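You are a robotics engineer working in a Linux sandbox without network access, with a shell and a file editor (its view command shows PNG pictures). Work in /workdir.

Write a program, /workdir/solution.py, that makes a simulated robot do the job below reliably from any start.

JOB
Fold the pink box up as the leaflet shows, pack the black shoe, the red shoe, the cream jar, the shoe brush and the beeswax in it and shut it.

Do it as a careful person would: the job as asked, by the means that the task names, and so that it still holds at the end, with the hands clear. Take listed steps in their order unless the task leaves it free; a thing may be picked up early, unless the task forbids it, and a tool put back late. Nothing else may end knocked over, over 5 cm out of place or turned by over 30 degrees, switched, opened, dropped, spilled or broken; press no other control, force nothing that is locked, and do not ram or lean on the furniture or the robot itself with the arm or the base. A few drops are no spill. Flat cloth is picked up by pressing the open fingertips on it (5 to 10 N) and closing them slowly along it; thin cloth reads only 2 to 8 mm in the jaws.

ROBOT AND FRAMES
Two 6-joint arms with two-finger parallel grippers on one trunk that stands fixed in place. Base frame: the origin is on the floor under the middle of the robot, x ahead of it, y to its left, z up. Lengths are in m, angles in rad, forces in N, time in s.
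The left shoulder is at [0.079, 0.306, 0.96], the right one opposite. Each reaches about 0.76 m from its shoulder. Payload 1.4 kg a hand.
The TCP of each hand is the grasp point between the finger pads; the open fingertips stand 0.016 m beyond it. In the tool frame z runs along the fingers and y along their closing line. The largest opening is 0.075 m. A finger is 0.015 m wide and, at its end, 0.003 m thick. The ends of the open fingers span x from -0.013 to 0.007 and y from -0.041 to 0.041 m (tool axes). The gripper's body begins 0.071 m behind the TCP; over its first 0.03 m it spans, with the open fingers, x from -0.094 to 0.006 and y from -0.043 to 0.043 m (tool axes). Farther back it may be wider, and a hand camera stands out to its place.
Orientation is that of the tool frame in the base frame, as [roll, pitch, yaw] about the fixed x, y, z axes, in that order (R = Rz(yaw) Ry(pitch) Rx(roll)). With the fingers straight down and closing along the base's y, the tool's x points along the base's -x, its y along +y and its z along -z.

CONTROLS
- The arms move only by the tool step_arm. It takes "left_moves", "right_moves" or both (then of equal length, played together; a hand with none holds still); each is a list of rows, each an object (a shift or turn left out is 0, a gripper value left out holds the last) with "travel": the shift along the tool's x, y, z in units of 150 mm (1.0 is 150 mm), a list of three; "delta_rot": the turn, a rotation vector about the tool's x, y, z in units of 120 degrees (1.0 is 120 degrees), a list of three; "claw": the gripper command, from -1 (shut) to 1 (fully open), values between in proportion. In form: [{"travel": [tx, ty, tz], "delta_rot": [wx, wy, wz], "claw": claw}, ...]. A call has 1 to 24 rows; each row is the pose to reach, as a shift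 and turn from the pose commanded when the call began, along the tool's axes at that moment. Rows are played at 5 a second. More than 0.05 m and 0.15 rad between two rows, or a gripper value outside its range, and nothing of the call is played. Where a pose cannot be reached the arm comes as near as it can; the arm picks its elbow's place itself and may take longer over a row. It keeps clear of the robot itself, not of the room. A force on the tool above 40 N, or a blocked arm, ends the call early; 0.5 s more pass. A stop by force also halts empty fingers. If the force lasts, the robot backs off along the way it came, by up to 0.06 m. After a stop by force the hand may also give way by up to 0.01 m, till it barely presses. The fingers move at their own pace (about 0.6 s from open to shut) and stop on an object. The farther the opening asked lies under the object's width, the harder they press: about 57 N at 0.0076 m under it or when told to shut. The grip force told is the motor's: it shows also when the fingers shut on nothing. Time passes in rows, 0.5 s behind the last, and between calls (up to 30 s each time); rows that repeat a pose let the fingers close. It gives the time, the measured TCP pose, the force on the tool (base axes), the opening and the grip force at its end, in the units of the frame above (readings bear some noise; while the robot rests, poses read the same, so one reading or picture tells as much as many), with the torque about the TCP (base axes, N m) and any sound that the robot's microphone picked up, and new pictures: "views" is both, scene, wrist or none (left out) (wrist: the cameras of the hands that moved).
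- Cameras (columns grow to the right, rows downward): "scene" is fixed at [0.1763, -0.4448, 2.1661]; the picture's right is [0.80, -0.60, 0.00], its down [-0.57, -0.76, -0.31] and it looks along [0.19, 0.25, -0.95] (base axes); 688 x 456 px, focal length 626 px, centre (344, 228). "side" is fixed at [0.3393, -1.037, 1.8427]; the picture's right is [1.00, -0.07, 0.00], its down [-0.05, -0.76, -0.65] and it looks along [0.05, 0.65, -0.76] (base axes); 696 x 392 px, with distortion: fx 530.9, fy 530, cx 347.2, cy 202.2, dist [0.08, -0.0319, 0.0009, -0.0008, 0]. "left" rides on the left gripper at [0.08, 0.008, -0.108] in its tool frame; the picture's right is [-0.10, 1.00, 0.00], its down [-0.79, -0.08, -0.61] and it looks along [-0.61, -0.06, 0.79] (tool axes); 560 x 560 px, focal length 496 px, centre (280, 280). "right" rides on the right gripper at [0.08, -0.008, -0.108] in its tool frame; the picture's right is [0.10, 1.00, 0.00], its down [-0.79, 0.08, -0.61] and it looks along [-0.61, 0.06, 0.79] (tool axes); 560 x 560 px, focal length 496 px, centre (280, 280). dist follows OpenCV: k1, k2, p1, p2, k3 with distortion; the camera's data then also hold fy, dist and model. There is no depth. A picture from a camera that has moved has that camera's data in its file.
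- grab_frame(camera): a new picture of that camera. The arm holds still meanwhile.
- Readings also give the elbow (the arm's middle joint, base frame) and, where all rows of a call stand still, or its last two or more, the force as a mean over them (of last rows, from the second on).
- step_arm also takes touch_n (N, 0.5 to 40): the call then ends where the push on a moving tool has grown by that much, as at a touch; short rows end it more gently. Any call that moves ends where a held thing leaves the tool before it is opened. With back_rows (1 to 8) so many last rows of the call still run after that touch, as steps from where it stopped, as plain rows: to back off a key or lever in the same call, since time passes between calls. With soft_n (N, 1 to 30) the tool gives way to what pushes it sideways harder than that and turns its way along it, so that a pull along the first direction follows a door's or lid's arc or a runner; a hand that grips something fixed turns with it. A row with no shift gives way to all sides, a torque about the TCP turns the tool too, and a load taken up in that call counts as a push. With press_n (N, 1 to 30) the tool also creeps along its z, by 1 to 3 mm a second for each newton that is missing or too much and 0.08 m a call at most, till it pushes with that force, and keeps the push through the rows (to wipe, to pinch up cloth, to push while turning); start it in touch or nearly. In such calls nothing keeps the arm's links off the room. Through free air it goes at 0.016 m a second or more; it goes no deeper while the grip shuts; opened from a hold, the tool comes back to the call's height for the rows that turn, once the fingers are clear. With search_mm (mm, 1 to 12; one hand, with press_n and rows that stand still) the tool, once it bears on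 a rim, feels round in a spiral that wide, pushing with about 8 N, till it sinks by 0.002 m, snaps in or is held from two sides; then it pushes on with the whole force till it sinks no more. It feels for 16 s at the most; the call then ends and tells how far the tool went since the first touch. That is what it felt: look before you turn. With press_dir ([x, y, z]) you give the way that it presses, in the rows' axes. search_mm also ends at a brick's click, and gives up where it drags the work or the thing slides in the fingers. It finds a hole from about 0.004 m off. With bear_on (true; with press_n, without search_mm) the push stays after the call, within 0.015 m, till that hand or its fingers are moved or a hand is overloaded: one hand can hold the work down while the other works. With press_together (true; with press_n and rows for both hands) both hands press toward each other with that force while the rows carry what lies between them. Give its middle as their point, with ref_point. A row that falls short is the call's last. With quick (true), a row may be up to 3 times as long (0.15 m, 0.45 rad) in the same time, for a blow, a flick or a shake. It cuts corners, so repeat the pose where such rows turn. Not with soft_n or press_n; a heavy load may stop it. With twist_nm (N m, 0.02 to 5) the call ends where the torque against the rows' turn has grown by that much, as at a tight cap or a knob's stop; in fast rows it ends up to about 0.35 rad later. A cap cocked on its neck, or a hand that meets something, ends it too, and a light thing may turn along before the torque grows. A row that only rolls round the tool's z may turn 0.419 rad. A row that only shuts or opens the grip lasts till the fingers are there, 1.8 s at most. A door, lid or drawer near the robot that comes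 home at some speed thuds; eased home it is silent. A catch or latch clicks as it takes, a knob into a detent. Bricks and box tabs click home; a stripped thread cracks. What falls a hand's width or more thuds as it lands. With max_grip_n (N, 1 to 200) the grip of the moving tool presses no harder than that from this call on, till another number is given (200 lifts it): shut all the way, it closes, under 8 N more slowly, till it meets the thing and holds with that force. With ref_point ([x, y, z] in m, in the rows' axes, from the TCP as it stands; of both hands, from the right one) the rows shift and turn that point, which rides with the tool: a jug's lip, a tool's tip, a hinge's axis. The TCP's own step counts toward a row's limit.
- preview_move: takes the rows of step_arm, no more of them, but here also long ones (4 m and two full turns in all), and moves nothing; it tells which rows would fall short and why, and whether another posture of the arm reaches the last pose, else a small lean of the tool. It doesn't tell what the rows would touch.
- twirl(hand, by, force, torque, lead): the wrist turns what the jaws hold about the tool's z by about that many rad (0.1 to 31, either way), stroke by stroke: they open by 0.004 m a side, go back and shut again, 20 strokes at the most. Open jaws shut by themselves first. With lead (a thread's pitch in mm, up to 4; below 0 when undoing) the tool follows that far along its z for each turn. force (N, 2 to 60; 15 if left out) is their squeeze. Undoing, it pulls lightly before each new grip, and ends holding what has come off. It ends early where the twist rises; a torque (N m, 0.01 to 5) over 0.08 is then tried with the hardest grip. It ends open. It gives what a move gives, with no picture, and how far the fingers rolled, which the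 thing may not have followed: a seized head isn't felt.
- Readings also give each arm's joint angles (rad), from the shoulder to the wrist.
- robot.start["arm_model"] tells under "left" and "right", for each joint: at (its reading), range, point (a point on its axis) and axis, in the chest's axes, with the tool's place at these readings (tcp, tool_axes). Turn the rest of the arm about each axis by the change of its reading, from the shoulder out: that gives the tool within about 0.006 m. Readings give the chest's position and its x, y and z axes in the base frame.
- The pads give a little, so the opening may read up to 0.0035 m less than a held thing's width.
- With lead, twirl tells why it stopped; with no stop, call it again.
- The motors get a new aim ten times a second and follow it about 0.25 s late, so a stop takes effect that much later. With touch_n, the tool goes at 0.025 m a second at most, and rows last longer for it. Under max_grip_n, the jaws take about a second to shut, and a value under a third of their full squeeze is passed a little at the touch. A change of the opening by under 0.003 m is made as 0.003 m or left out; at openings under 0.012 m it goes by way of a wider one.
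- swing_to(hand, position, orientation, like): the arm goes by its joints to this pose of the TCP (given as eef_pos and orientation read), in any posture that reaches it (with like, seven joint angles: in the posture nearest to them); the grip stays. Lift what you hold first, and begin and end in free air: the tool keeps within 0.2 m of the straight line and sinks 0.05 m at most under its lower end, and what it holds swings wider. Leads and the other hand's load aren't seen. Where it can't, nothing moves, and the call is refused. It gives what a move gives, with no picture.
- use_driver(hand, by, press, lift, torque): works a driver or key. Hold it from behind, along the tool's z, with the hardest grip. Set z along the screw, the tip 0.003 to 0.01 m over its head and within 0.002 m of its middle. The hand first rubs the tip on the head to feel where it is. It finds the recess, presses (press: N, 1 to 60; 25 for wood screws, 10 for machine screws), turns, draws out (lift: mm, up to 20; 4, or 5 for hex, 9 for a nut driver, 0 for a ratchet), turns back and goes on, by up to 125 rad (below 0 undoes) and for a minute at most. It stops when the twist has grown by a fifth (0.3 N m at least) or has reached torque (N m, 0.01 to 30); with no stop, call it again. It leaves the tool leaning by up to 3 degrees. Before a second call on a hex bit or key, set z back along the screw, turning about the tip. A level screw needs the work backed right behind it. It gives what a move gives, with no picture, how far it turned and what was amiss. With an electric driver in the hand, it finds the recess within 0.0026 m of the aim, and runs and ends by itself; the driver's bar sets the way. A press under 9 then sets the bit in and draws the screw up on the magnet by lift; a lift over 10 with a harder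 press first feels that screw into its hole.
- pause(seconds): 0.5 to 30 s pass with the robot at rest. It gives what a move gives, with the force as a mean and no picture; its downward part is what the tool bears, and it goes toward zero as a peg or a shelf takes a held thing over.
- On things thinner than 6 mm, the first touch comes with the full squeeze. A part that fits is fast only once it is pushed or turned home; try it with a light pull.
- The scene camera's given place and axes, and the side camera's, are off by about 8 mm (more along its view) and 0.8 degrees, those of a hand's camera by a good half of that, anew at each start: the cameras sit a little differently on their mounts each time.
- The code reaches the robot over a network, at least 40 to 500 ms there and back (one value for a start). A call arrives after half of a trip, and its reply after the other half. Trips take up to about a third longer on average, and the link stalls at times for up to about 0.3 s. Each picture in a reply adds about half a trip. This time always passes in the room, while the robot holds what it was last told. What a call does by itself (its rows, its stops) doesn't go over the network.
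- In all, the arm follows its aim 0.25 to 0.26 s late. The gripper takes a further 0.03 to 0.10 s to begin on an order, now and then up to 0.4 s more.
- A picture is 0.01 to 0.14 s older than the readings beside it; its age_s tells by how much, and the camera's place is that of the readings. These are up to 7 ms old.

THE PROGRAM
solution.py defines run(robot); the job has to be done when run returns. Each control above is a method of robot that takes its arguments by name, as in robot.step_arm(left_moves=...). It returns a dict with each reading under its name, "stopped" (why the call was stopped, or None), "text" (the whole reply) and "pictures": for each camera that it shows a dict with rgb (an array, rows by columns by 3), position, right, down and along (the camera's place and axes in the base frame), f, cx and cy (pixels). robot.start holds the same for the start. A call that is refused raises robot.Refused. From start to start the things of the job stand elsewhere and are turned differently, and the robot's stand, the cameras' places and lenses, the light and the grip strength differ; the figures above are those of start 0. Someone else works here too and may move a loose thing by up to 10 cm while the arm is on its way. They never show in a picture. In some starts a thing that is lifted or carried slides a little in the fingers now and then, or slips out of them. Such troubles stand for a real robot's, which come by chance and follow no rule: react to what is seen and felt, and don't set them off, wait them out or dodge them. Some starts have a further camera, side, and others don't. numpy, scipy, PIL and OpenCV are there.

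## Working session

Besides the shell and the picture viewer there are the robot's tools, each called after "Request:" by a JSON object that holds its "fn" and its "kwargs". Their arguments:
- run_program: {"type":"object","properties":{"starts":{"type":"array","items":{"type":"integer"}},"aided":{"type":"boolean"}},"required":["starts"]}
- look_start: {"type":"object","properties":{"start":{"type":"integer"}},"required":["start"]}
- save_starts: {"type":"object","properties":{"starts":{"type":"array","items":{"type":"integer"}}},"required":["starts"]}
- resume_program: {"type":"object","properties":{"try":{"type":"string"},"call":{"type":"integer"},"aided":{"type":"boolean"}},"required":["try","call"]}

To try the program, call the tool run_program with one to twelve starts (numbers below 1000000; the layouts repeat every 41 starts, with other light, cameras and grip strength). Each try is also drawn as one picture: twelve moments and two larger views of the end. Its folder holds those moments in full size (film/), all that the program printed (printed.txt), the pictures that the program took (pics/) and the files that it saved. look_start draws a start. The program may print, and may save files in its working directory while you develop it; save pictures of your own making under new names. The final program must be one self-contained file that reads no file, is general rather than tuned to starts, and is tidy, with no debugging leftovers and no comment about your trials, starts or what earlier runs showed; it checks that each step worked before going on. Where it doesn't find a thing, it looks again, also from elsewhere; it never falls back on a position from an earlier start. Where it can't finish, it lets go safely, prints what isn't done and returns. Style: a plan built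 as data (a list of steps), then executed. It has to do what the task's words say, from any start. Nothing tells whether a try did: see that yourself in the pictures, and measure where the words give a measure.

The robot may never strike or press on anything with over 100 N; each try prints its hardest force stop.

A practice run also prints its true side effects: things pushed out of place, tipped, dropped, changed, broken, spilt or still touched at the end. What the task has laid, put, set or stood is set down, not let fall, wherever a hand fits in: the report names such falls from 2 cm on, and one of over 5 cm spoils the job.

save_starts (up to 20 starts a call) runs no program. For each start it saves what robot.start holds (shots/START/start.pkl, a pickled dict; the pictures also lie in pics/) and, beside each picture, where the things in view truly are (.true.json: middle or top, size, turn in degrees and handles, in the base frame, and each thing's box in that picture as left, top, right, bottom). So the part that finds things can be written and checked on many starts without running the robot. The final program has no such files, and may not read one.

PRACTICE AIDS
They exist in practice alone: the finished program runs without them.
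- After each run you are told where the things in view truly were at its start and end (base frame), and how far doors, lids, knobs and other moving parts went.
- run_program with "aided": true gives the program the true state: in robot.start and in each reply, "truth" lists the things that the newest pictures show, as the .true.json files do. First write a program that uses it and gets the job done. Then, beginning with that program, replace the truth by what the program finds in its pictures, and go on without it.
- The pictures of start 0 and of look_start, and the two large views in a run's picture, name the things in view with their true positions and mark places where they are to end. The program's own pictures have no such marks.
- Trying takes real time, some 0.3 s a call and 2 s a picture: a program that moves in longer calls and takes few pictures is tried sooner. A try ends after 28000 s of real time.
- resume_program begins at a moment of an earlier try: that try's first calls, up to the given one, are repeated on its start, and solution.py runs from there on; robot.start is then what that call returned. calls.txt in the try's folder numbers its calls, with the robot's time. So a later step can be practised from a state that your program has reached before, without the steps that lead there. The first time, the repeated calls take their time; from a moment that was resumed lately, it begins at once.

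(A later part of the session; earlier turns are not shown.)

View /workdir/v/a.png

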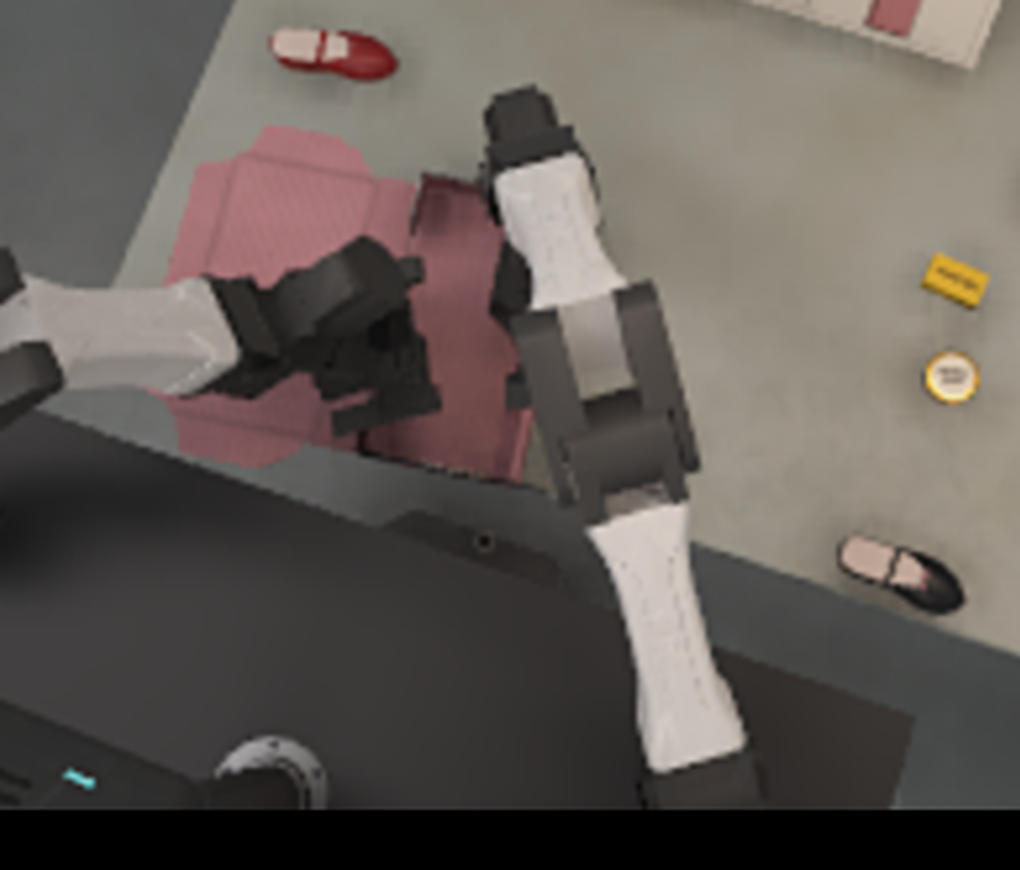

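```bash
cd /workdir && grep -B1 "!!.*passed its limit" runs/10[0-9]_start*/log.txt runs/11*_start*/log.txt | cut -c6-190 | grep -v "^$" | head -60
```

```text
109_start230/log.txt-  67 ('drag', 7) miss [ 8.1 -0.2 13.8] P [ 0.5 -0.6 -2.2] g0.0/41 
109_start230/log.txt:  !! 68 stopped in row 13 (left hand): the force on the tool passed its limit at 40 N (the readings are from after the stop); the commanded pose is now the measured
113_start333/log.txt-  463 pinched tip [-1.3  6.3] P [ -0.5  -1.6 -22.9] g8.3/56 FL90 FR90 BL89 BR89 FW90 WT69 IW111
113_start333/log.txt:  !! 466 stopped in row 17 (left hand): the force on the tool passed its limit at 40 N (the readings are from after the stop); the commanded pose is now the measure
113_start335/log.txt-  414 ('down', 13) tip [-31.2   1.6] P [ 3.1 -0.1 -5.2] g42.4/2 SL90 SR90 FL89 FR89 BL89 FW88 WT97 IW38
113_start335/log.txt:  !! 415 stopped in row 9 (left hand): the force on the tool passed its limit at 40 N (the readings are from after the stop); the commanded pose is now the measured
```

```bash
cd /workdir && grep -n "Setback\|== " runs/113_start325/log.txt | cut -c1-170 | sed -n 1,200p | grep -v "DO \(left\|right\)\|station" | head -80
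```

```text
1:== STAGE 0 calibrate the arms
14:Setback: the left arm's calibration did not come out
43:== STAGE 1 bring the things within reach
44:== STAGE 2 fold up the sides
47:== leg [ 476.  -201.4    0.8] [ 422.6 -159.8   85.1] 18 of 22 [(array([-105.,   88.]), 30), (array([105., -91.]), 30)]
53:== leg [ 458.  -167.8   66.7] [ 416.  -152.2  100.2] 8 of 9 [(array([105.,  88.]), 15), (array([-100., -140.]), 15)]
58:== leg [ 422.4 -140.2   92.2] [ 410. -150.  105.] 4 of 4 [(array([142., -94.]), 15), (array([-142.,   88.]), 0)]
96:== leg [ 415.3 -143.5  102.7] [400. 120.  75.] 15 of 15 left
97:Setback: there is no place to put the black shoe aside
102:== leg [ 415.4 -142.4  102.7] [420.  90.  60.] 13 of 13 left
103:Setback: there is no place to put the black shoe aside
108:== leg [ 415.4 -142.2  102.7] [400.  -75.   97.5] 5 of 5 left
136:== leg [399.  -77.3  97.1] [ 400. -105.  105.] 3 of 3 left
164:== STAGE 3 fold the four ears in
193:== leg [ 404.8 -101.2  105.1] [ 430. -105.   60.] 11 of 11 right
222:== STAGE 4 fold the front wall up, over and into its slots
225:== leg [ 430.8 -105.7   60.9] [360. -55.   0.] 14 of 14 left
226:== aside black shoe -5 left [524. 165. -21.] [581. 177. 150.]
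235:== leg [ 430.8 -105.3   61. ] [360. -55.  -0.] 14 of 14 left
241:== DO front wall score 16 at [361.5 -54.4   0.1] Roll r{sense1, along0, pitch20} Hold l{}
274:== STAGE 5 raise the back wall with the lid
276:== DO back wall score 22 at [361.9 -55.7   0.7] LidStroke l{sense-1, along0, pitch0} FrontPinch r{}
289:== STAGE 6 fold the lid's wings in
292:== leg [363.9 -58.3   0.7] [430. -95.  45.] 10 of 10 right
311:== leg [427.9 -97.9  45. ] [430. -55. 105.] 14 of 14 right
329:== STAGE 7 fold the lid's flap in
332:== leg [433.5 -57.3 105.4] [440. -90. 150.] 10 of 10 left
338:== DO lid flap score 15 at [439.1 -87.  149.5] Grip r{pitch-15, sense-1} FrontPinch l{}
349:== STAGE 8 pack the things
351:== DO cream jar score 19 at [440.2 -88.  149.3] Grasp r{}(0, -15, 0) c2 Grasp r{}(0, -15, 0) c5
362:== DO red shoe score 16 at [440.1 -87.6 149.3] Grasp l{}(0, -15, 0) c2 Grasp l{}(0, -15, 0) c5
374:== DO beeswax score 12 at [440.1 -87.4 149.3] Grasp r{}(0, -30, 0) c3 Grasp r{}(0, -30, 0) c6
385:== DO black shoe score 11 at [440.2 -87.4 149.3] Grasp l{}(0, -30, 0) c3 Grasp l{}(0, -30, 0) c6
395:== aside shoe brush 10 right [ 695. -385.  118.] [ 356. -423.    0.]
396:== DO shoe brush score 12 at [440.6 -86.6 148.9] Grasp r{}(0, -45, 0) c12 Grasp r{}(0, -45, 0) c8
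405:Setback: the shoe brush did not come down to its place
409:== aside shoe brush 10 right [ 701. -384.  122.] [ 356. -423.    0.]
410:== DO shoe brush score 12 at [440.7 -86.5 148.9] Grasp r{}(0, -45, 0) c12 Grasp r{}(0, -45, 0) c8
415:Setback: a move was stopped (stopped in row 5 (right hand): the held thing left the tool; the commanded pose is now the measured one)
419:== aside shoe brush 10 right [ 699. -387.  124.] [ 356. -423.    0.]
421:== leg [440.7 -86.2 148.8] [ 460. -120.  150.] 3 of 3 right
427:== aside shoe brush 10 right [ 699. -387.  124.] [ 356. -423.    0.]
428:== DO shoe brush score 12 at [ 460.5 -115.9  150.4] Grasp r{}(0, -45, 0) c12 Grasp r{}(0, -45, 0) c8
430:Setback: the shoe brush is not where it was
434:== aside shoe brush 8 right [ 725. -369.  133.] [ 356. -423.    0.]
436:== leg [ 460.4 -115.4  150.4] [480. -90. 150.] 3 of 3 right
442:== aside shoe brush 8 right [ 725. -369.  133.] [ 356. -423.    0.]
443:== DO shoe brush score 12 at [479.9 -88.6 149.6] Grasp r{}(0, -45, 0) c12 Grasp r{}(0, -45, 0) c8
445:Setback: the shoe brush is not where it was
449:== aside shoe brush 8 right [ 725. -370.  131.] [ 356. -423.   30.]
450:== DO shoe brush score 12 at [479.8 -88.4 149.6] Grasp r{}(0, -45, -17) c15 Grasp r{}(0, -45, -17) c11
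452:Setback: the shoe brush is not where it was
456:== aside shoe brush 8 right [ 725. -370.  131.] [ 356. -423.   30.]
458:== leg [479.9 -88.4 149.6] [ 500. -120.  150.] 3 of 3 left
464:== aside shoe brush 8 right [ 725. -370.  131.] [ 356. -423.    0.]
465:== DO shoe brush score 12 at [ 501.6 -117.8  149.8] Grasp r{}(0, -45, 0) c12 Grasp r{}(0, -45, 0) c8
467:Setback: the shoe brush is not where it was
471:== aside shoe brush 8 right [ 725. -370.  133.] [ 356. -423.    0.]
473:== leg [ 501.7 -117.4  149.8] [530. -95. 150.] 3 of 3 left
479:== aside shoe brush 8 right [ 725. -370.  133.] [ 356. -423.    0.]
480:== DO shoe brush score 12 at [528.2 -95.1 149.2] Grasp r{}(0, -45, 0) c12 Grasp r{}(0, -45, 0) c8
482:Setback: the shoe brush is not where it was
486:== aside shoe brush 8 right [ 724. -370.  131.] [ 356. -423.    0.]
487:== DO shoe brush score 12 at [527.8 -95.1 149.2] Grasp r{}(0, -45, 0) c12 Grasp r{}(0, -45, 0) c8
489:Setback: the shoe brush is not where it was
493:== aside shoe brush 8 right [ 724. -370.  133.] [ 356. -423.    0.]
495:== leg [527.7 -95.2 149.2] [530. -55. 150.] 4 of 4 left
501:== aside shoe brush 8 right [ 724. -370.  133.] [ 331. -448.   90.]
502:== DO shoe brush score 12 at [528.6 -54.7 149.8] Grasp r{}(0, -45, 0) c12 Grasp r{}(0, -45, 0) c8
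504:Setback: the shoe brush is not where it was
508:== aside shoe brush 8 right [ 725. -370.  131.] [ 331. -448.   90.]
509:== DO shoe brush score 12 at [528.6 -54.7 149.8] Grasp r{}(0, -45, 0) c12 Grasp r{}(0, -45, 0) c8
511:Setback: the shoe brush is not where it was
515:== aside shoe brush 8 right [ 724. -369.  133.] [ 331. -448.   90.]
517:== leg [528.8 -54.9 149.8] [490. -40. 150.] 4 of 4 left
523:== aside shoe brush 8 right [ 724. -369.  133.] [ 331. -448.   90.]
524:== DO shoe brush score 12 at [492.6 -36.9 150.5] Grasp r{}(0, -45, 0) c12 Grasp r{}(0, -45, 0) c8
526:Setback: the shoe brush is not where it was
530:== aside shoe brush 8 right [ 725. -369.  133.] [ 331. -448.   90.]
531:== DO shoe brush score 12 at [492.6 -36.6 150.5] Grasp r{}(0, -45, 0) c12 Grasp r{}(0, -45, 0) c8
```

```bash
cd /workdir && sed -n 393,454p runs/113_start325/log.txt | cut -c1-220; sed -n 458,470p runs/113_start333/log.txt | cut -c1-10 >/dev/null; grep -n -B6 -A12 "!! 466" runs/113_start333/log.txt | cut -c1-200; grep -n "brush" runs/113_start287/log.txt | cut -c1-200
```

```text
  survey [440.6 -86.6 148.9] SL93 SR94 FL86 FR93 BL93 BR91 FW90 WT80 IW100 BW27 WL92 WR94 FLAP72 | 438 -87 z741 yaw149 t0 WL87 WR88 FLAP67 missing [] sho[5 0] cre[0 2] red[6 1] bee[ 2 -3] bla[4 2]
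CHECKPOINT 0716 call 716 t1230 cpu76
== aside shoe brush 10 right [ 695. -385.  118.] [ 356. -423.    0.]
== DO shoe brush score 12 at [440.6 -86.6 148.9] Grasp r{}(0, -45, 0) c12 Grasp r{}(0, -45, 0) c8
  look shoe brush 0.82 [-2. -2.  2.] 46
  728 astride miss [ 0.4  2.1 -0.4] P [ 1.1 -0.4 -0.4] g55.6/0 SL89 FL90 BL89 BW29 WL87
  729 gripped miss [ 2.1  1.8 -0.3] P [ 0.3 -0.1  0.2] g28.1/19 SL89 FL90 BL89 BW29 WL87
  look shoe brush 0.22 [-23.  -10.   -3.9] 16
  738 down miss [13.2 -6.6 12.5] P [ 1.7 -0.4 -5.5] g27.8/18 BL89 BW29 WL87 WR88 FLAP67
  look shoe brush 0.43 [-2.   0.  14.9] 15
  744 down miss [1.8 1.5 3.2] P [-0.3 -0.1 -0.4] g27.8/17 SL89 FL90 BL89 BW29 WL87
  look shoe brush 0.89 [3. 3. 4.] 40
Setback: the shoe brush did not come down to its place
    see 756 scene 0.92
  survey [440.7 -86.5 148.9] SL93 SR94 FL86 FR93 BL93 BR91 FW90 WT80 IW100 BW27 WL92 WR94 FLAP72 | 438 -87 z741 yaw149 t0 WL87 WR88 FLAP67 missing [] sho[ 6 -1] cre[0 2] red[6 1] bee[ 2 -2] bla[4 2]
CHECKPOINT 0756 call 756 t1286 cpu78
== aside shoe brush 10 right [ 701. -384.  122.] [ 356. -423.    0.]
== DO shoe brush score 12 at [440.7 -86.5 148.9] Grasp r{}(0, -45, 0) c12 Grasp r{}(0, -45, 0) c8
  look shoe brush 0.82 [-2. -3.  2.] 46
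  768 astride miss [0.3 3.6 0.6] P [ 0.7 -0.5 -0.5] g55.6/0 SL89 FL90 BL89 BW29 WL87
  769 gripped miss [ 1.1  3.7 -0.2] P [ 0.3 -0.4 -0.1] g28.1/18 SL89 FL90 BL89 BW29 WL87
  !! 770 stopped in row 5 (right hand): the held thing left the tool; the commanded pose is now the measured one
Setback: a move was stopped (stopped in row 5 (right hand): the held thing left the tool; the commanded pose is now the measured one)
    see 778 scene 0.91
  survey [440.7 -86.2 148.8] SL93 SR94 FL86 FR93 BL93 BR91 FW90 WT80 IW100 BW27 WL92 WR94 FLAP72 | 438 -87 z741 yaw149 t0 WL87 WR88 FLAP67 missing ['shoe brush'] sho[-32 -18] cre[0 3] red[6 2] bee[ 2 -2] bla[4 3]
CHECKPOINT 0778 call 778 t1314 cpu79
== aside shoe brush 10 right [ 699. -387.  124.] [ 356. -423.    0.]
== station [ 460. -120.  150.] 0.31
== leg [440.7 -86.2 148.8] [ 460. -120.  150.] 3 of 3 right
    see 781 right 0.70
  check ['right'] True [3.  0.1]
  786 hold miss [ 0.2 -0.7 -0.1] P [-0.1 -0.2  0.2] g8.7/49 SR89 FL90 FR90 BR88 FW89 WT84 IW96 BW30 WR88
    see 791 scene 0.91
  survey [ 460.5 -115.9  150.4] SL93 SR94 FL86 FR93 BL93 BR91 FW90 WT80 IW100 BW27 WL92 WR94 FLAP73 | 456 -116 z741 yaw150 t0 WL87 WR88 FLAP67 missing ['shoe brush'] sho[-32 -18] cre[2 1] red[7 1] bee[ 3 -4] bla[4 1]
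== aside shoe brush 10 right [ 699. -387.  124.] [ 356. -423.    0.]
== DO shoe brush score 12 at [ 460.5 -115.9  150.4] Grasp r{}(0, -45, 0) c12 Grasp r{}(0, -45, 0) c8
  look shoe brush 0.26 [22. 25.  8.] 46
Setback: the shoe brush is not where it was
    see 801 scene 0.93
  survey [ 460.4 -115.4  150.4] SL93 SR94 FL86 FR93 BL93 BR91 FW90 WT80 IW100 BW27 WL92 WR94 FLAP73 | 456 -116 z741 yaw150 t0 WL87 WR88 FLAP67 missing ['shoe brush'] sho[-6  0] cre[2 2] red[7 1] bee[ 3 -3] bla[4 2]
CHECKPOINT 0816 call 816 t1365 cpu84
== aside shoe brush 8 right [ 725. -369.  133.] [ 356. -423.    0.]
== station [480. -90. 150.] 0.32
== leg [ 460.4 -115.4  150.4] [480. -90. 150.] 3 of 3 right
    see 819 right 0.80
  check ['right'] True [2.9 0. ]
  822 hold miss [ 0.4 -0.5 -0.3] P [-0.2  0.1  0.2] g8.7/50 SR89 FL90 FR90 BR88 FW89 WT84 IW96 BW30 WR88
    see 828 scene 0.91
  survey [479.9 -88.6 149.6] SL93 SR94 FL86 FR93 BL93 BR91 FW90 WT80 IW100 BW27 WL92 WR94 FLAP73 | 476 -89 z741 yaw149 t0 WL87 WR88 FLAP67 missing ['shoe brush'] sho[-6  0] cre[2 2] red[6 1] bee[ 3 -3] bla[4 2]
== aside shoe brush 8 right [ 725. -369.  133.] [ 356. -423.    0.]
== DO shoe brush score 12 at [479.9 -88.6 149.6] Grasp r{}(0, -45, 0) c12 Grasp r{}(0, -45, 0) c8
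  look shoe brush 0.24 [-6. 10. -4.] 46
Setback: the shoe brush is not where it was
    see 838 scene 0.90
  survey [479.8 -88.4 149.6] SL93 SR94 FL86 FR93 BL93 BR91 FW90 WT80 IW100 BW27 WL92 WR94 FLAP73 | 476 -89 z741 yaw149 t0 WL87 WR88 FLAP67 missing ['shoe brush'] sho[-6 -1] cre[2 2] red[6 1] bee[ 3 -3] bla[3 2]
CHECKPOINT 0853 call 853 t1414 cpu89
== aside shoe brush 8 right [ 725. -370.  131.] [ 356. -423.   30.]
== DO shoe brush score 12 at [479.8 -88.4 149.6] Grasp r{}(0, -45, -17) c15 Grasp r{}(0, -45, -17) c11
  look shoe brush 0.24 [-1.  5.  1.] 46
Setback: the shoe brush is not where it was
    see 863 scene 0.92
  survey [479.9 -88.4 149.6] SL93 SR94 FL86 FR93 BL93 BR91 FW90 WT80 IW100 BW27 WL92 WR94 FLAP73 | 476 -89 z741 yaw149 t0 WL87 WR88 FLAP67 missing ['shoe brush'] sho[-6 -1] cre[2 2] red[6 1] bee[ 3 -3] bla[3 2]
240-  455 ('down', 25) tip [-19.3  32.1] P [ -1.   -0.5 -14.1] g42.3/0 FL94 FR94 BL89 BR89 FW91 WT99 IW15
241-  456 ('down', 19) tip [-20.2  31.1] P [ -1.1  -0.8 -15.1] g42.3/0 FL94 FR94 BL89 BR89 FW91 WT99 IW17
242-  457 ('down', 13) tip [-23.6  28.4] P [ -0.5  -0.9 -14. ] g42.5/0 FL94 FR94 BL89 BR89 FW91 WT99 IW20
243-  458 ('down', 13) tip [-28.3   0.8] P [ 3.3  0.1 -3.7] g42.8/2 FL93 FR93 BL89 BR89 FW91 WT98 IW42
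244-  !! 461 stopped in row 2 (left hand): the held thing left the tool; the commanded pose is now the measured one
245-  463 pinched tip [-1.3  6.3] P [ -0.5  -1.6 -22.9] g8.3/56 FL90 FR90 BL89 BR89 FW90 WT69 IW111
246:  !! 466 stopped in row 17 (left hand): the force on the tool passed its limit at 40 N (the readings are from after the stop); the commanded pose is now the measured one
247-  468 pinched tip [-2.  -0.9] P [  0.   -1.4 -19.6] g8.5/40 FL90 FR90 BL89 BR89 FW90 WT70 IW111
248-  471 ('pushed', 13, 8.5) tip [-0.6 -0.7] P [ -0.1  -1.2 -19.7] g13.9/8 FL90 FR90 BL89 BR89 FW89 WT71 IW102
249-  473 pinched tip [ 1.1 -0.9] P [ -0.3  -1.1 -19.7] g8.6/39 FL90 FR90 BL88 BR89 FW90 WT70 IW110
250-  476 ('pushed', 21, 35.4) tip [1.6 6.2] P [ -0.7  -1.5 -25. ] g8.7/35 FL90 FR90 BL88 BR89 FW90 WT72 IW108
251-  !! 479 heard: click, click
252-  479 ('pushed', 14, 19.0) tip [0.4 2.4] P [ -0.5  -1.1 -21.1] g9.1/19 FL90 FR90 BL88 BR89 FW91 WT80 IW101
253-  484 ('tamped', '-1.6') tip [-1.1 40. ] P [  0.1  -1.7 -21.3] g0.0/43 FL90 FR90 BL88 BR89 FW89 WT90 IW89
254-  486 rel tip [-1.2 69.1] P [ 0.2 -0.   0.4] g28.1/0 FL90 FR90 BL88 BR89 FW89 WT90 IW89
255-    see 491 scene 0.76
256-    see 491 scene 0.77
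257-  survey [ 361.1  -10.2 -180.2] SL94 SR87 FL90 FR85 BL90 BR90 FW90 WT80 IW100 | 363 -8 z741 yaw180 t0  missing [] bla[-1 -6] red[-2 -3] cre[ 0 -4] bee[ 1 -4] sho[ 0 -3]
258-== STAGE 5 raise the back wall with the lid
435:== aside shoe brush 11 right [ 719. -351.   15.] [ 360. -423.   30.]
436:== DO shoe brush score 12 at [ 440.3 -106.2  149.6] Grasp r{}(0, -45, -17) c11 Grasp r{}(0, -45, -17) c11
437:  look shoe brush 0.83 [-1. -3.  2.] 50
439:Setback: the fingers came down on the shoe brush
443:== aside shoe brush 11 right [ 719. -351.   15.] [ 360. -423.   30.]
444:== DO shoe brush score 12 at [ 440.5 -106.2  149.6] Grasp r{}(0, -45, -17) c11 Grasp r{}(0, -45, -17) c11
445:  look shoe brush 0.83 [-3. -4.  2.] 50
448:  look shoe brush 0.39 [-10.   16.   60.3] 14
450:  look shoe brush 0.90 [3. 1. 2.] 36
462:== DO shoe brush score 16 at [ 435.3 -101.7  127.7] Grasp r{}(0, 0, 0) c0 Grasp r{}(0, 0, 0) c4
463:  look shoe brush 0.85 [-1. -2. -2.] 71
464:  look shoe brush 0.87 [1. 1. 4.] 65
467:  look shoe brush 0.72 [  9.    6.  -22.4] 58
469:  look shoe brush 0.87 [-1.   1.  -1.7] 68
```

```bash
cd /workdir && ls runs/113_start325/view_08[0-5]*.pkl | tr '\n' ' '; cat lk.py; cat src/d_things.py
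```

```text
runs/113_start325/view_0801.pkl runs/113_start325/view_0804.pkl runs/113_start325/view_0808.pkl runs/113_start325/view_0812.pkl runs/113_start325/view_0815.pkl runs/113_start325/view_0819.pkl runs/113_start325/view_0828.pkl runs/113_start325/view_0832.pkl runs/113_start325/view_0838.pkl runs/113_start325/view_0841.pkl runs/113_start325/view_0846.pkl runs/113_start325/view_0849.pkl runs/113_start325/view_0852.pkl runs/113_start325/view_0857.pkl from vdev import *
def thing_overlay(v,W,name,poses,k=1):
    im=overlay(v,W,k); tc=inverse(W.camera(v))
    for pose,col in zip(poses,[(255,255,0),(0,200,255),(255,0,255)]):
        if pose is None: continue
        pts=v.pixels(apply(tc@pose,LOOKS[name][1])); cv2.polylines(im,[cv2.convexHull(np.round(pts*k).astype(np.int32))],True,col,1,cv2.LINE_AA)
    return im
if __name__=='__main__':
    I=[]
    for a in sys.argv[2:]:
        r,s,c=map(int,a.split(':')); v,W,d=V(r,s,c); name=sys.argv[1]
        exp=d['things'].get(name); sc,seen=see_thing(v,W,name,[exp[:2,3]],26); print(a,d['camera'],'%.2f'%sc,place_of(exp),None if seen is None else place_of(seen))
        I.append(thing_overlay(v,W,name,[exp,seen])[::-1,::-1])
    mont(I,min(len(I),3),size=(460,460))
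# ---------------------------------------------------------------- seeing the table and what stands on it

def _prism(outline, *heights):
    return [(x, y, z) for x, y in outline for z in heights]


def _oblong(half_length, half_width):
    return [(half_length, half_width), (-half_length, half_width), (-half_length, -half_width), (half_length, -half_width)]


def _circle(radius):
    return [(radius * cos(angle), radius * sin(angle)) for angle in range(0, 360, 15)]


def _symmetric(half):
    return half + [(x, -y) for x, y in half]


# A colour is ranges of redness, yellowness and brightness, against the table's.
SHOE = (_prism([(-54, 6), (-44, 13), (20, 19), (42, 12), (56, -3), (44, -18), (24, -22), (-44, -12), (-54, -6)], 3, 12)
        + _prism(_symmetric([(-57, 3), (-45, 13), (5, 14), (32, 4)]), 27))
INSOLE = (((0.01, 0.14), (-0.09, 0.06), (0.55, 9)),
          [_prism(_symmetric([(-54, 7), (-44, 14), (-14, 15)]), 27), _prism(_symmetric([(-8, 15), (3, 12), (14, 7)]), 27)])
LABEL = (((-0.06, 0.09), (-0.1, 0.1), (0.5, 9)), [_prism(_circle(17), 30)])

# Each thing's telling colour, the part that has it, the patches on top that have another, and its symmetry in degrees.
LOOKS = {"black shoe": (((-1, 0.1), (-1, 1), (-1, 0.56)), SHOE, INSOLE, 360),
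         "red shoe": (((0.26, 1), (-0.2, 0.15), (0.1, 9)), SHOE, INSOLE, 360),
         "cream jar": (((-0.1, 0.25), (0.065, 1), (0.15, 9)), _prism(_circle(22), 22, 30), LABEL, 1),
         "shoe brush": (((0.04, 0.2), (0.08, 0.28), (0.4, 9)), _prism(_oblong(42, 13), 12, 25), (None, []), 180),
         "beeswax": (((0, 0.22), (0.27, 1), (0.15, 9)), _prism(_oblong(25, 15), 0, 22), (None, []), 180)}
SURE = {"black shoe": 0.42, "red shoe": 0.4, "cream jar": 0.36, "shoe brush": 0.6, "beeswax": 0.6}     # matches good enough
LIKELY = {name: 0.7 * match for name, match in SURE.items()}                                        # where a thing is expected

# The leaflet leans back; three of its drawings tell its place (up its face, and to the left).
LEAFLET_FACE = ry(-58)
LEAFLET_DRAWINGS = np.array([[(44, 200), (81, 149), (67, 109), (20, 159)], [(43, 80), (86, 21), (69, -26), (13, 33)],
                             [(78, -106), (78, -145), (12, -145), (12, -106)]])
LEAFLET = np.r_[apply(LEAFLET_FACE, grid(np.linspace(0, 297, 16), np.linspace(-212, 212, 22), [0])),
                grid(range(20, 161, 20), (-212, 212), [0])]


def from_above(view, world, image, xs, ys, height=0.0):
    """An image resampled on a level plane over the table, its rows along x."""
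    points = np.stack(np.meshgrid(xs, ys, [TABLE + height], indexing="ij"), -1)[:, :, 0]
    pixels = view.pixels(apply(inverse(world.camera(view)), points)).astype(np.float32)
    return cv2.remap(image, pixels[..., 0], pixels[..., 1], cv2.INTER_LINEAR)


def match_thing(view, world, name, centre, reach, yaws, grain, floor):
    """The best match (0 to 1) of a thing's look round a place, and the thing's pose there."""
    colour, body, (patch_colour, patches), _ = LOOKS[name]
    half, height = int((THINGS[name][0] / 2 + 28) / grain), floor + THINGS[name][2] - 3
    steps = np.arange(-half - reach // grain, half + reach // grain + 1) * grain
    in_view, coloured, pale = (from_above(view, world, image, centre[0] + steps, centre[1] + steps, height)
                               for image in (view.unhidden, view.votes(colour), view.votes(patch_colour or colour)))
    eye = world.camera(view)[:3, 3] - (*centre, TABLE)

    def drawn(points, yaw):
        rays = apply(shift(z=floor) @ rz(yaw), points) - eye
        spots = (eye + rays * (height - eye[2]) / rays[:, 2:])[:, 1::-1] / grain + half
        hull = cv2.convexHull(np.round(16 * spots).astype(np.int32))
        return cv2.fillConvexPoly(np.zeros((2 * half + 1,) * 2, np.uint8), hull, 1, shift=4)

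    def share(votes, part):
        """The share of a part that has the votes, of as much of it as is in view; under half of it is too little."""
        part = (part / part.sum()).astype(np.float32)
        seen = 1 if in_view.all() else np.maximum(cv2.matchTemplate(in_view, part, cv2.TM_CCORR), 0.5)
        return cv2.matchTemplate(votes, part, cv2.TM_CCORR) / seen / 2 + 0.5

    best = (0.0, None)
    for yaw in yaws if (coloured > 0).sum() * grain ** 2 > 100 else ():
        inside, patch = drawn(body, yaw), sum(drawn(patch, yaw) for patch in patches)
        around = (cv2.distanceTransform(1 - inside, cv2.DIST_L2, 3) < 9 / grain) > inside
        scores = share(coloured, inside > patch) * share(-coloured, around) ** 2 * (share(pale, patch) if patches else 1)
        row, column = np.unravel_index(scores.argmax(), scores.shape)
        if scores[row, column] > best[0]:
            best = scores[row, column], shift(centre[0] + steps[half + row], centre[1] + steps[half + column], TABLE + floor) @ rz(yaw)
    return best


def see_thing(view, world, name, centres, reach, floor=0.0):
    """The best match of a thing within reach of some places, and its pose."""
    rough = [match_thing(view, world, name, centre, reach, range(0, LOOKS[name][3], 15), 2.0, floor) for centre in centres]
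    score, pose = max(rough, key=lambda match: match[0])
    if pose is None:
        return score, pose
    x, y, yaw = place_of(pose)
    return match_thing(view, world, name, (x, y), 10, yaw + np.arange(-12, 13, 2), 1.0, floor)


def see_table(view, world):
    """The x of the table's near edge and the y of its left one."""
    xs, ys = np.arange(130, 620, 2.0), np.arange(-500, 560, 2.0)
    redness, yellowness, brightness = np.moveaxis(from_above(view, world, view.tints, xs, ys), 2, 0)
    plain = np.where((abs(redness) < 0.08) & (yellowness < 0.06) & (brightness > 0.05), np.log(brightness + 0.01) + 3 * yellowness, np.nan)
    rises = np.nan_to_num((plain[5:] - plain[:-5])[:, ys < 280]).clip(-0.15, 0.15).sum(1) * (xs[2:-3] < world.box()[0, 3])
    near = xs[2:-3][(rises > 0.5 * rises.max()) & (rises == maximum_filter1d(rises, 9))].max() + 1
    falls = np.nan_to_num((plain[:, :-5] - plain[:, 5:])[xs > near + 10]).clip(-0.15, 0.15).sum(0)
    return near, ys[2:-3][np.argmax(abs(falls) * (ys[2:-3] > 240))] + 1


def see_leaflet(view, world):
    """The leaflet's pose and how well it matches."""
    middles = LEAFLET_DRAWINGS.mean(1, keepdims=True)
    rims = np.concatenate([LEAFLET_DRAWINGS, (LEAFLET_DRAWINGS + np.roll(LEAFLET_DRAWINGS, 1, 1)) / 2], 1) - middles
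    probes = np.concatenate([(middles + rims * scale).reshape(-1, 2) for scale in (0.3, 0.75, 1.25, 1.5)])
    probes, signs = apply(LEAFLET_FACE, np.c_[probes, np.zeros(len(probes))]), np.repeat([1, -1], len(probes) / 2)
    pink, best = np.clip((view.tints[..., 0] - 0.07) / 0.08, 0, 1), np.array([690.0, 0, 0])
    for reach, step in (((200, 320, 36), (8, 10, 4)), ((12, 14, 4), (2, 2, 0.5))):
        places = best + grid(*[np.arange(-most, most + 0.1, each) for most, each in zip(reach, step)])
        scores = sample(pink, view.pixels(apply(inverse(world.camera(view)) @ box_at(*places.T), probes))) @ signs
        best = places[scores.argmax()]
    return box_at(*best), 2 * scores.max() / len(signs)


def see_bystanders(view, world, known):
    """Points on all that is brightly coloured and not near the known points."""
    xs, ys = np.arange(150, 860, 8.0), np.arange(-760, 560, 8.0)
    redness, yellowness, brightness = np.moveaxis(from_above(view, world, view.tints, xs, ys, 28), 2, 0)
    coloured = ((redness > 0.29) | (yellowness > 0.2) | (redness < -0.15)) & (brightness > 0.3)
    spots = grid(xs, ys)[cv2.morphologyEx(coloured.astype(np.uint8), cv2.MORPH_OPEN, np.ones((3, 3))).ravel() > 0]
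    spots = spots[cKDTree(known[:, :2]).query(spots)[0] > 16]
    return np.array([(x, y, TABLE + z) for x, y in spots for z in (2, 28, 55)]).reshape(-1, 3)
```

```bash
cd /workdir && python3 - <<'EOF'
from vdev import *
I=[]
for c in (828,832,846,852):
    v,W,d=V(113,325,c); print(c,d['camera'],[ (k,place_of(p)) for k,p in d['things'].items()], d['truth']['shoe brush'])
    I.append(v.raw if hasattr(v,'raw') else overlay(v,W,1))
mont(I,2,size=(640,560))
EOF
```

```text
828 scene [('shoe brush', array([ 725., -369.,  133.]))] {'name': 'shoe brush', 'centre': [0.731, -0.369, 0.753], 'size': [0.026, 0.085, 0.026], 'yaw': 38.0, 'tilt': 180, 'foot_top_z': [0.74, 0.766]}
832 right [('shoe brush', array([ 725., -369.,  133.]))] {'name': 'shoe brush', 'centre': [0.731, -0.369, 0.753], 'size': [0.026, 0.085, 0.026], 'yaw': 38.0, 'tilt': 180, 'foot_top_z': [0.74, 0.766]}
846 right [] {'name': 'shoe brush', 'centre': [0.731, -0.369, 0.753], 'size': [0.026, 0.085, 0.026], 'yaw': 38.0, 'tilt': 180, 'foot_top_z': [0.74, 0.766]}
852 right [] {'name': 'shoe brush', 'centre': [0.731, -0.369, 0.753], 'size': [0.026, 0.085, 0.026], 'yaw': 38.0, 'tilt': 180, 'foot_top_z': [0.74, 0.766]}
```

View /workdir/v/a.png

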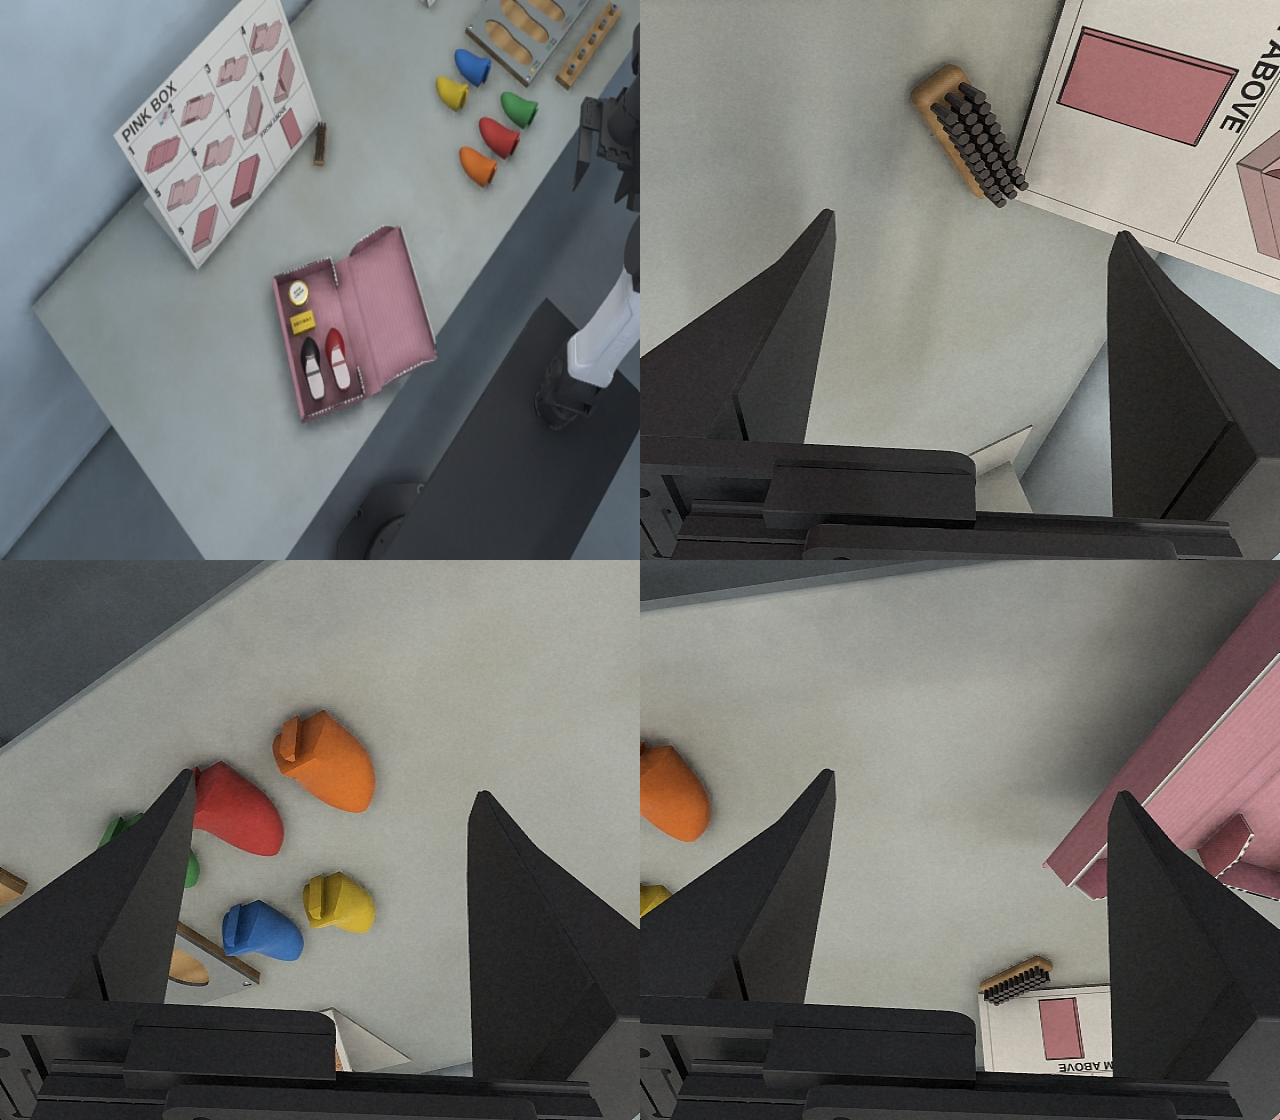

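```bash
cd /workdir && cat > topple.py <<'EOF'
import glob,pickle,re,collections,os
names=["black shoe","red shoe","cream jar","shoe brush","beeswax"]
nslip=0;nr=0
for d in sorted(glob.glob('runs/*_start*'),key=lambda d:int(d[5:].split('_')[0])):
    r=int(d[5:].split('_')[0])
    if r<85 or not os.path.exists(d+'/log.txt'): continue
    L=open(d+'/log.txt').read().split('\n'); nr+=1
    out=[]
    last=None
    for i,l in enumerate(L):
        m=re.match(r'== (?:DO|aside) (\w+ ?\w*?) (?:score|-?\d)',l)
        if m: last=m[1]
        if l.startswith('Setback') and 'left the tool' in l:
            out.append('slip %s row%s'%(last,re.search(r'row (\d+)',l)[1])); nslip+=1
    tl=collections.OrderedDict()
    for f in sorted(glob.glob(d+'/view_*.pkl')):
        if not out: break
        v=pickle.load(open(f,'rb'))
        if v['camera']!='scene': continue
        for n in names:
            t=v['truth'].get(n)
            if t and n in v['seen'] and t.get('tilt',0)>20: tl.setdefault((n,round(t['tilt']/15)*15),[]).append(v['call'])
    if out or tl: print(d[5:],out,{k:(v[0],v[-1]) for k,v in tl.items()},[l for l in L if l.startswith(('Not done','The box is'))][-1:][0][:20] if any(l.startswith(('Not done','The box is')) for l in L) else '')
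print(nr,nslip)
EOF
python3 topple.py
```

```text
096_start5 ['slip black shoe row5'] {} Not done: shut the l
099_start13 ['slip black shoe row5'] {} Not done: pack the t
104_start13 ['slip shoe brush row5'] {('shoe brush', 75): (611, 796), ('shoe brush', 90): (635, 1036)} Not done: shut the l
107_start125 ['slip red shoe row5'] {} The box is folded, p
109_start205 ['slip black shoe row5'] {} Not done: shut the l
112_start309 ['slip beeswax score row18'] {('beeswax', 180): (827, 990)} The box is folded, p
112_start313 ['slip red shoe row5', 'slip red shoe row5', 'slip red shoe row1'] {} The box is folded, p
113_start324 ['slip red shoe row5'] {} The box is folded, p
113_start330 ['slip red shoe row4', 'slip red shoe row5'] {} The box is folded, p
113_start325 ['slip shoe brush row5'] {('shoe brush', 180): (778, 1143)} Not done: pack the t
113_start333 ['slip shoe brush row5', 'slip shoe brush row15'] {} The box is folded, p
121 15
```

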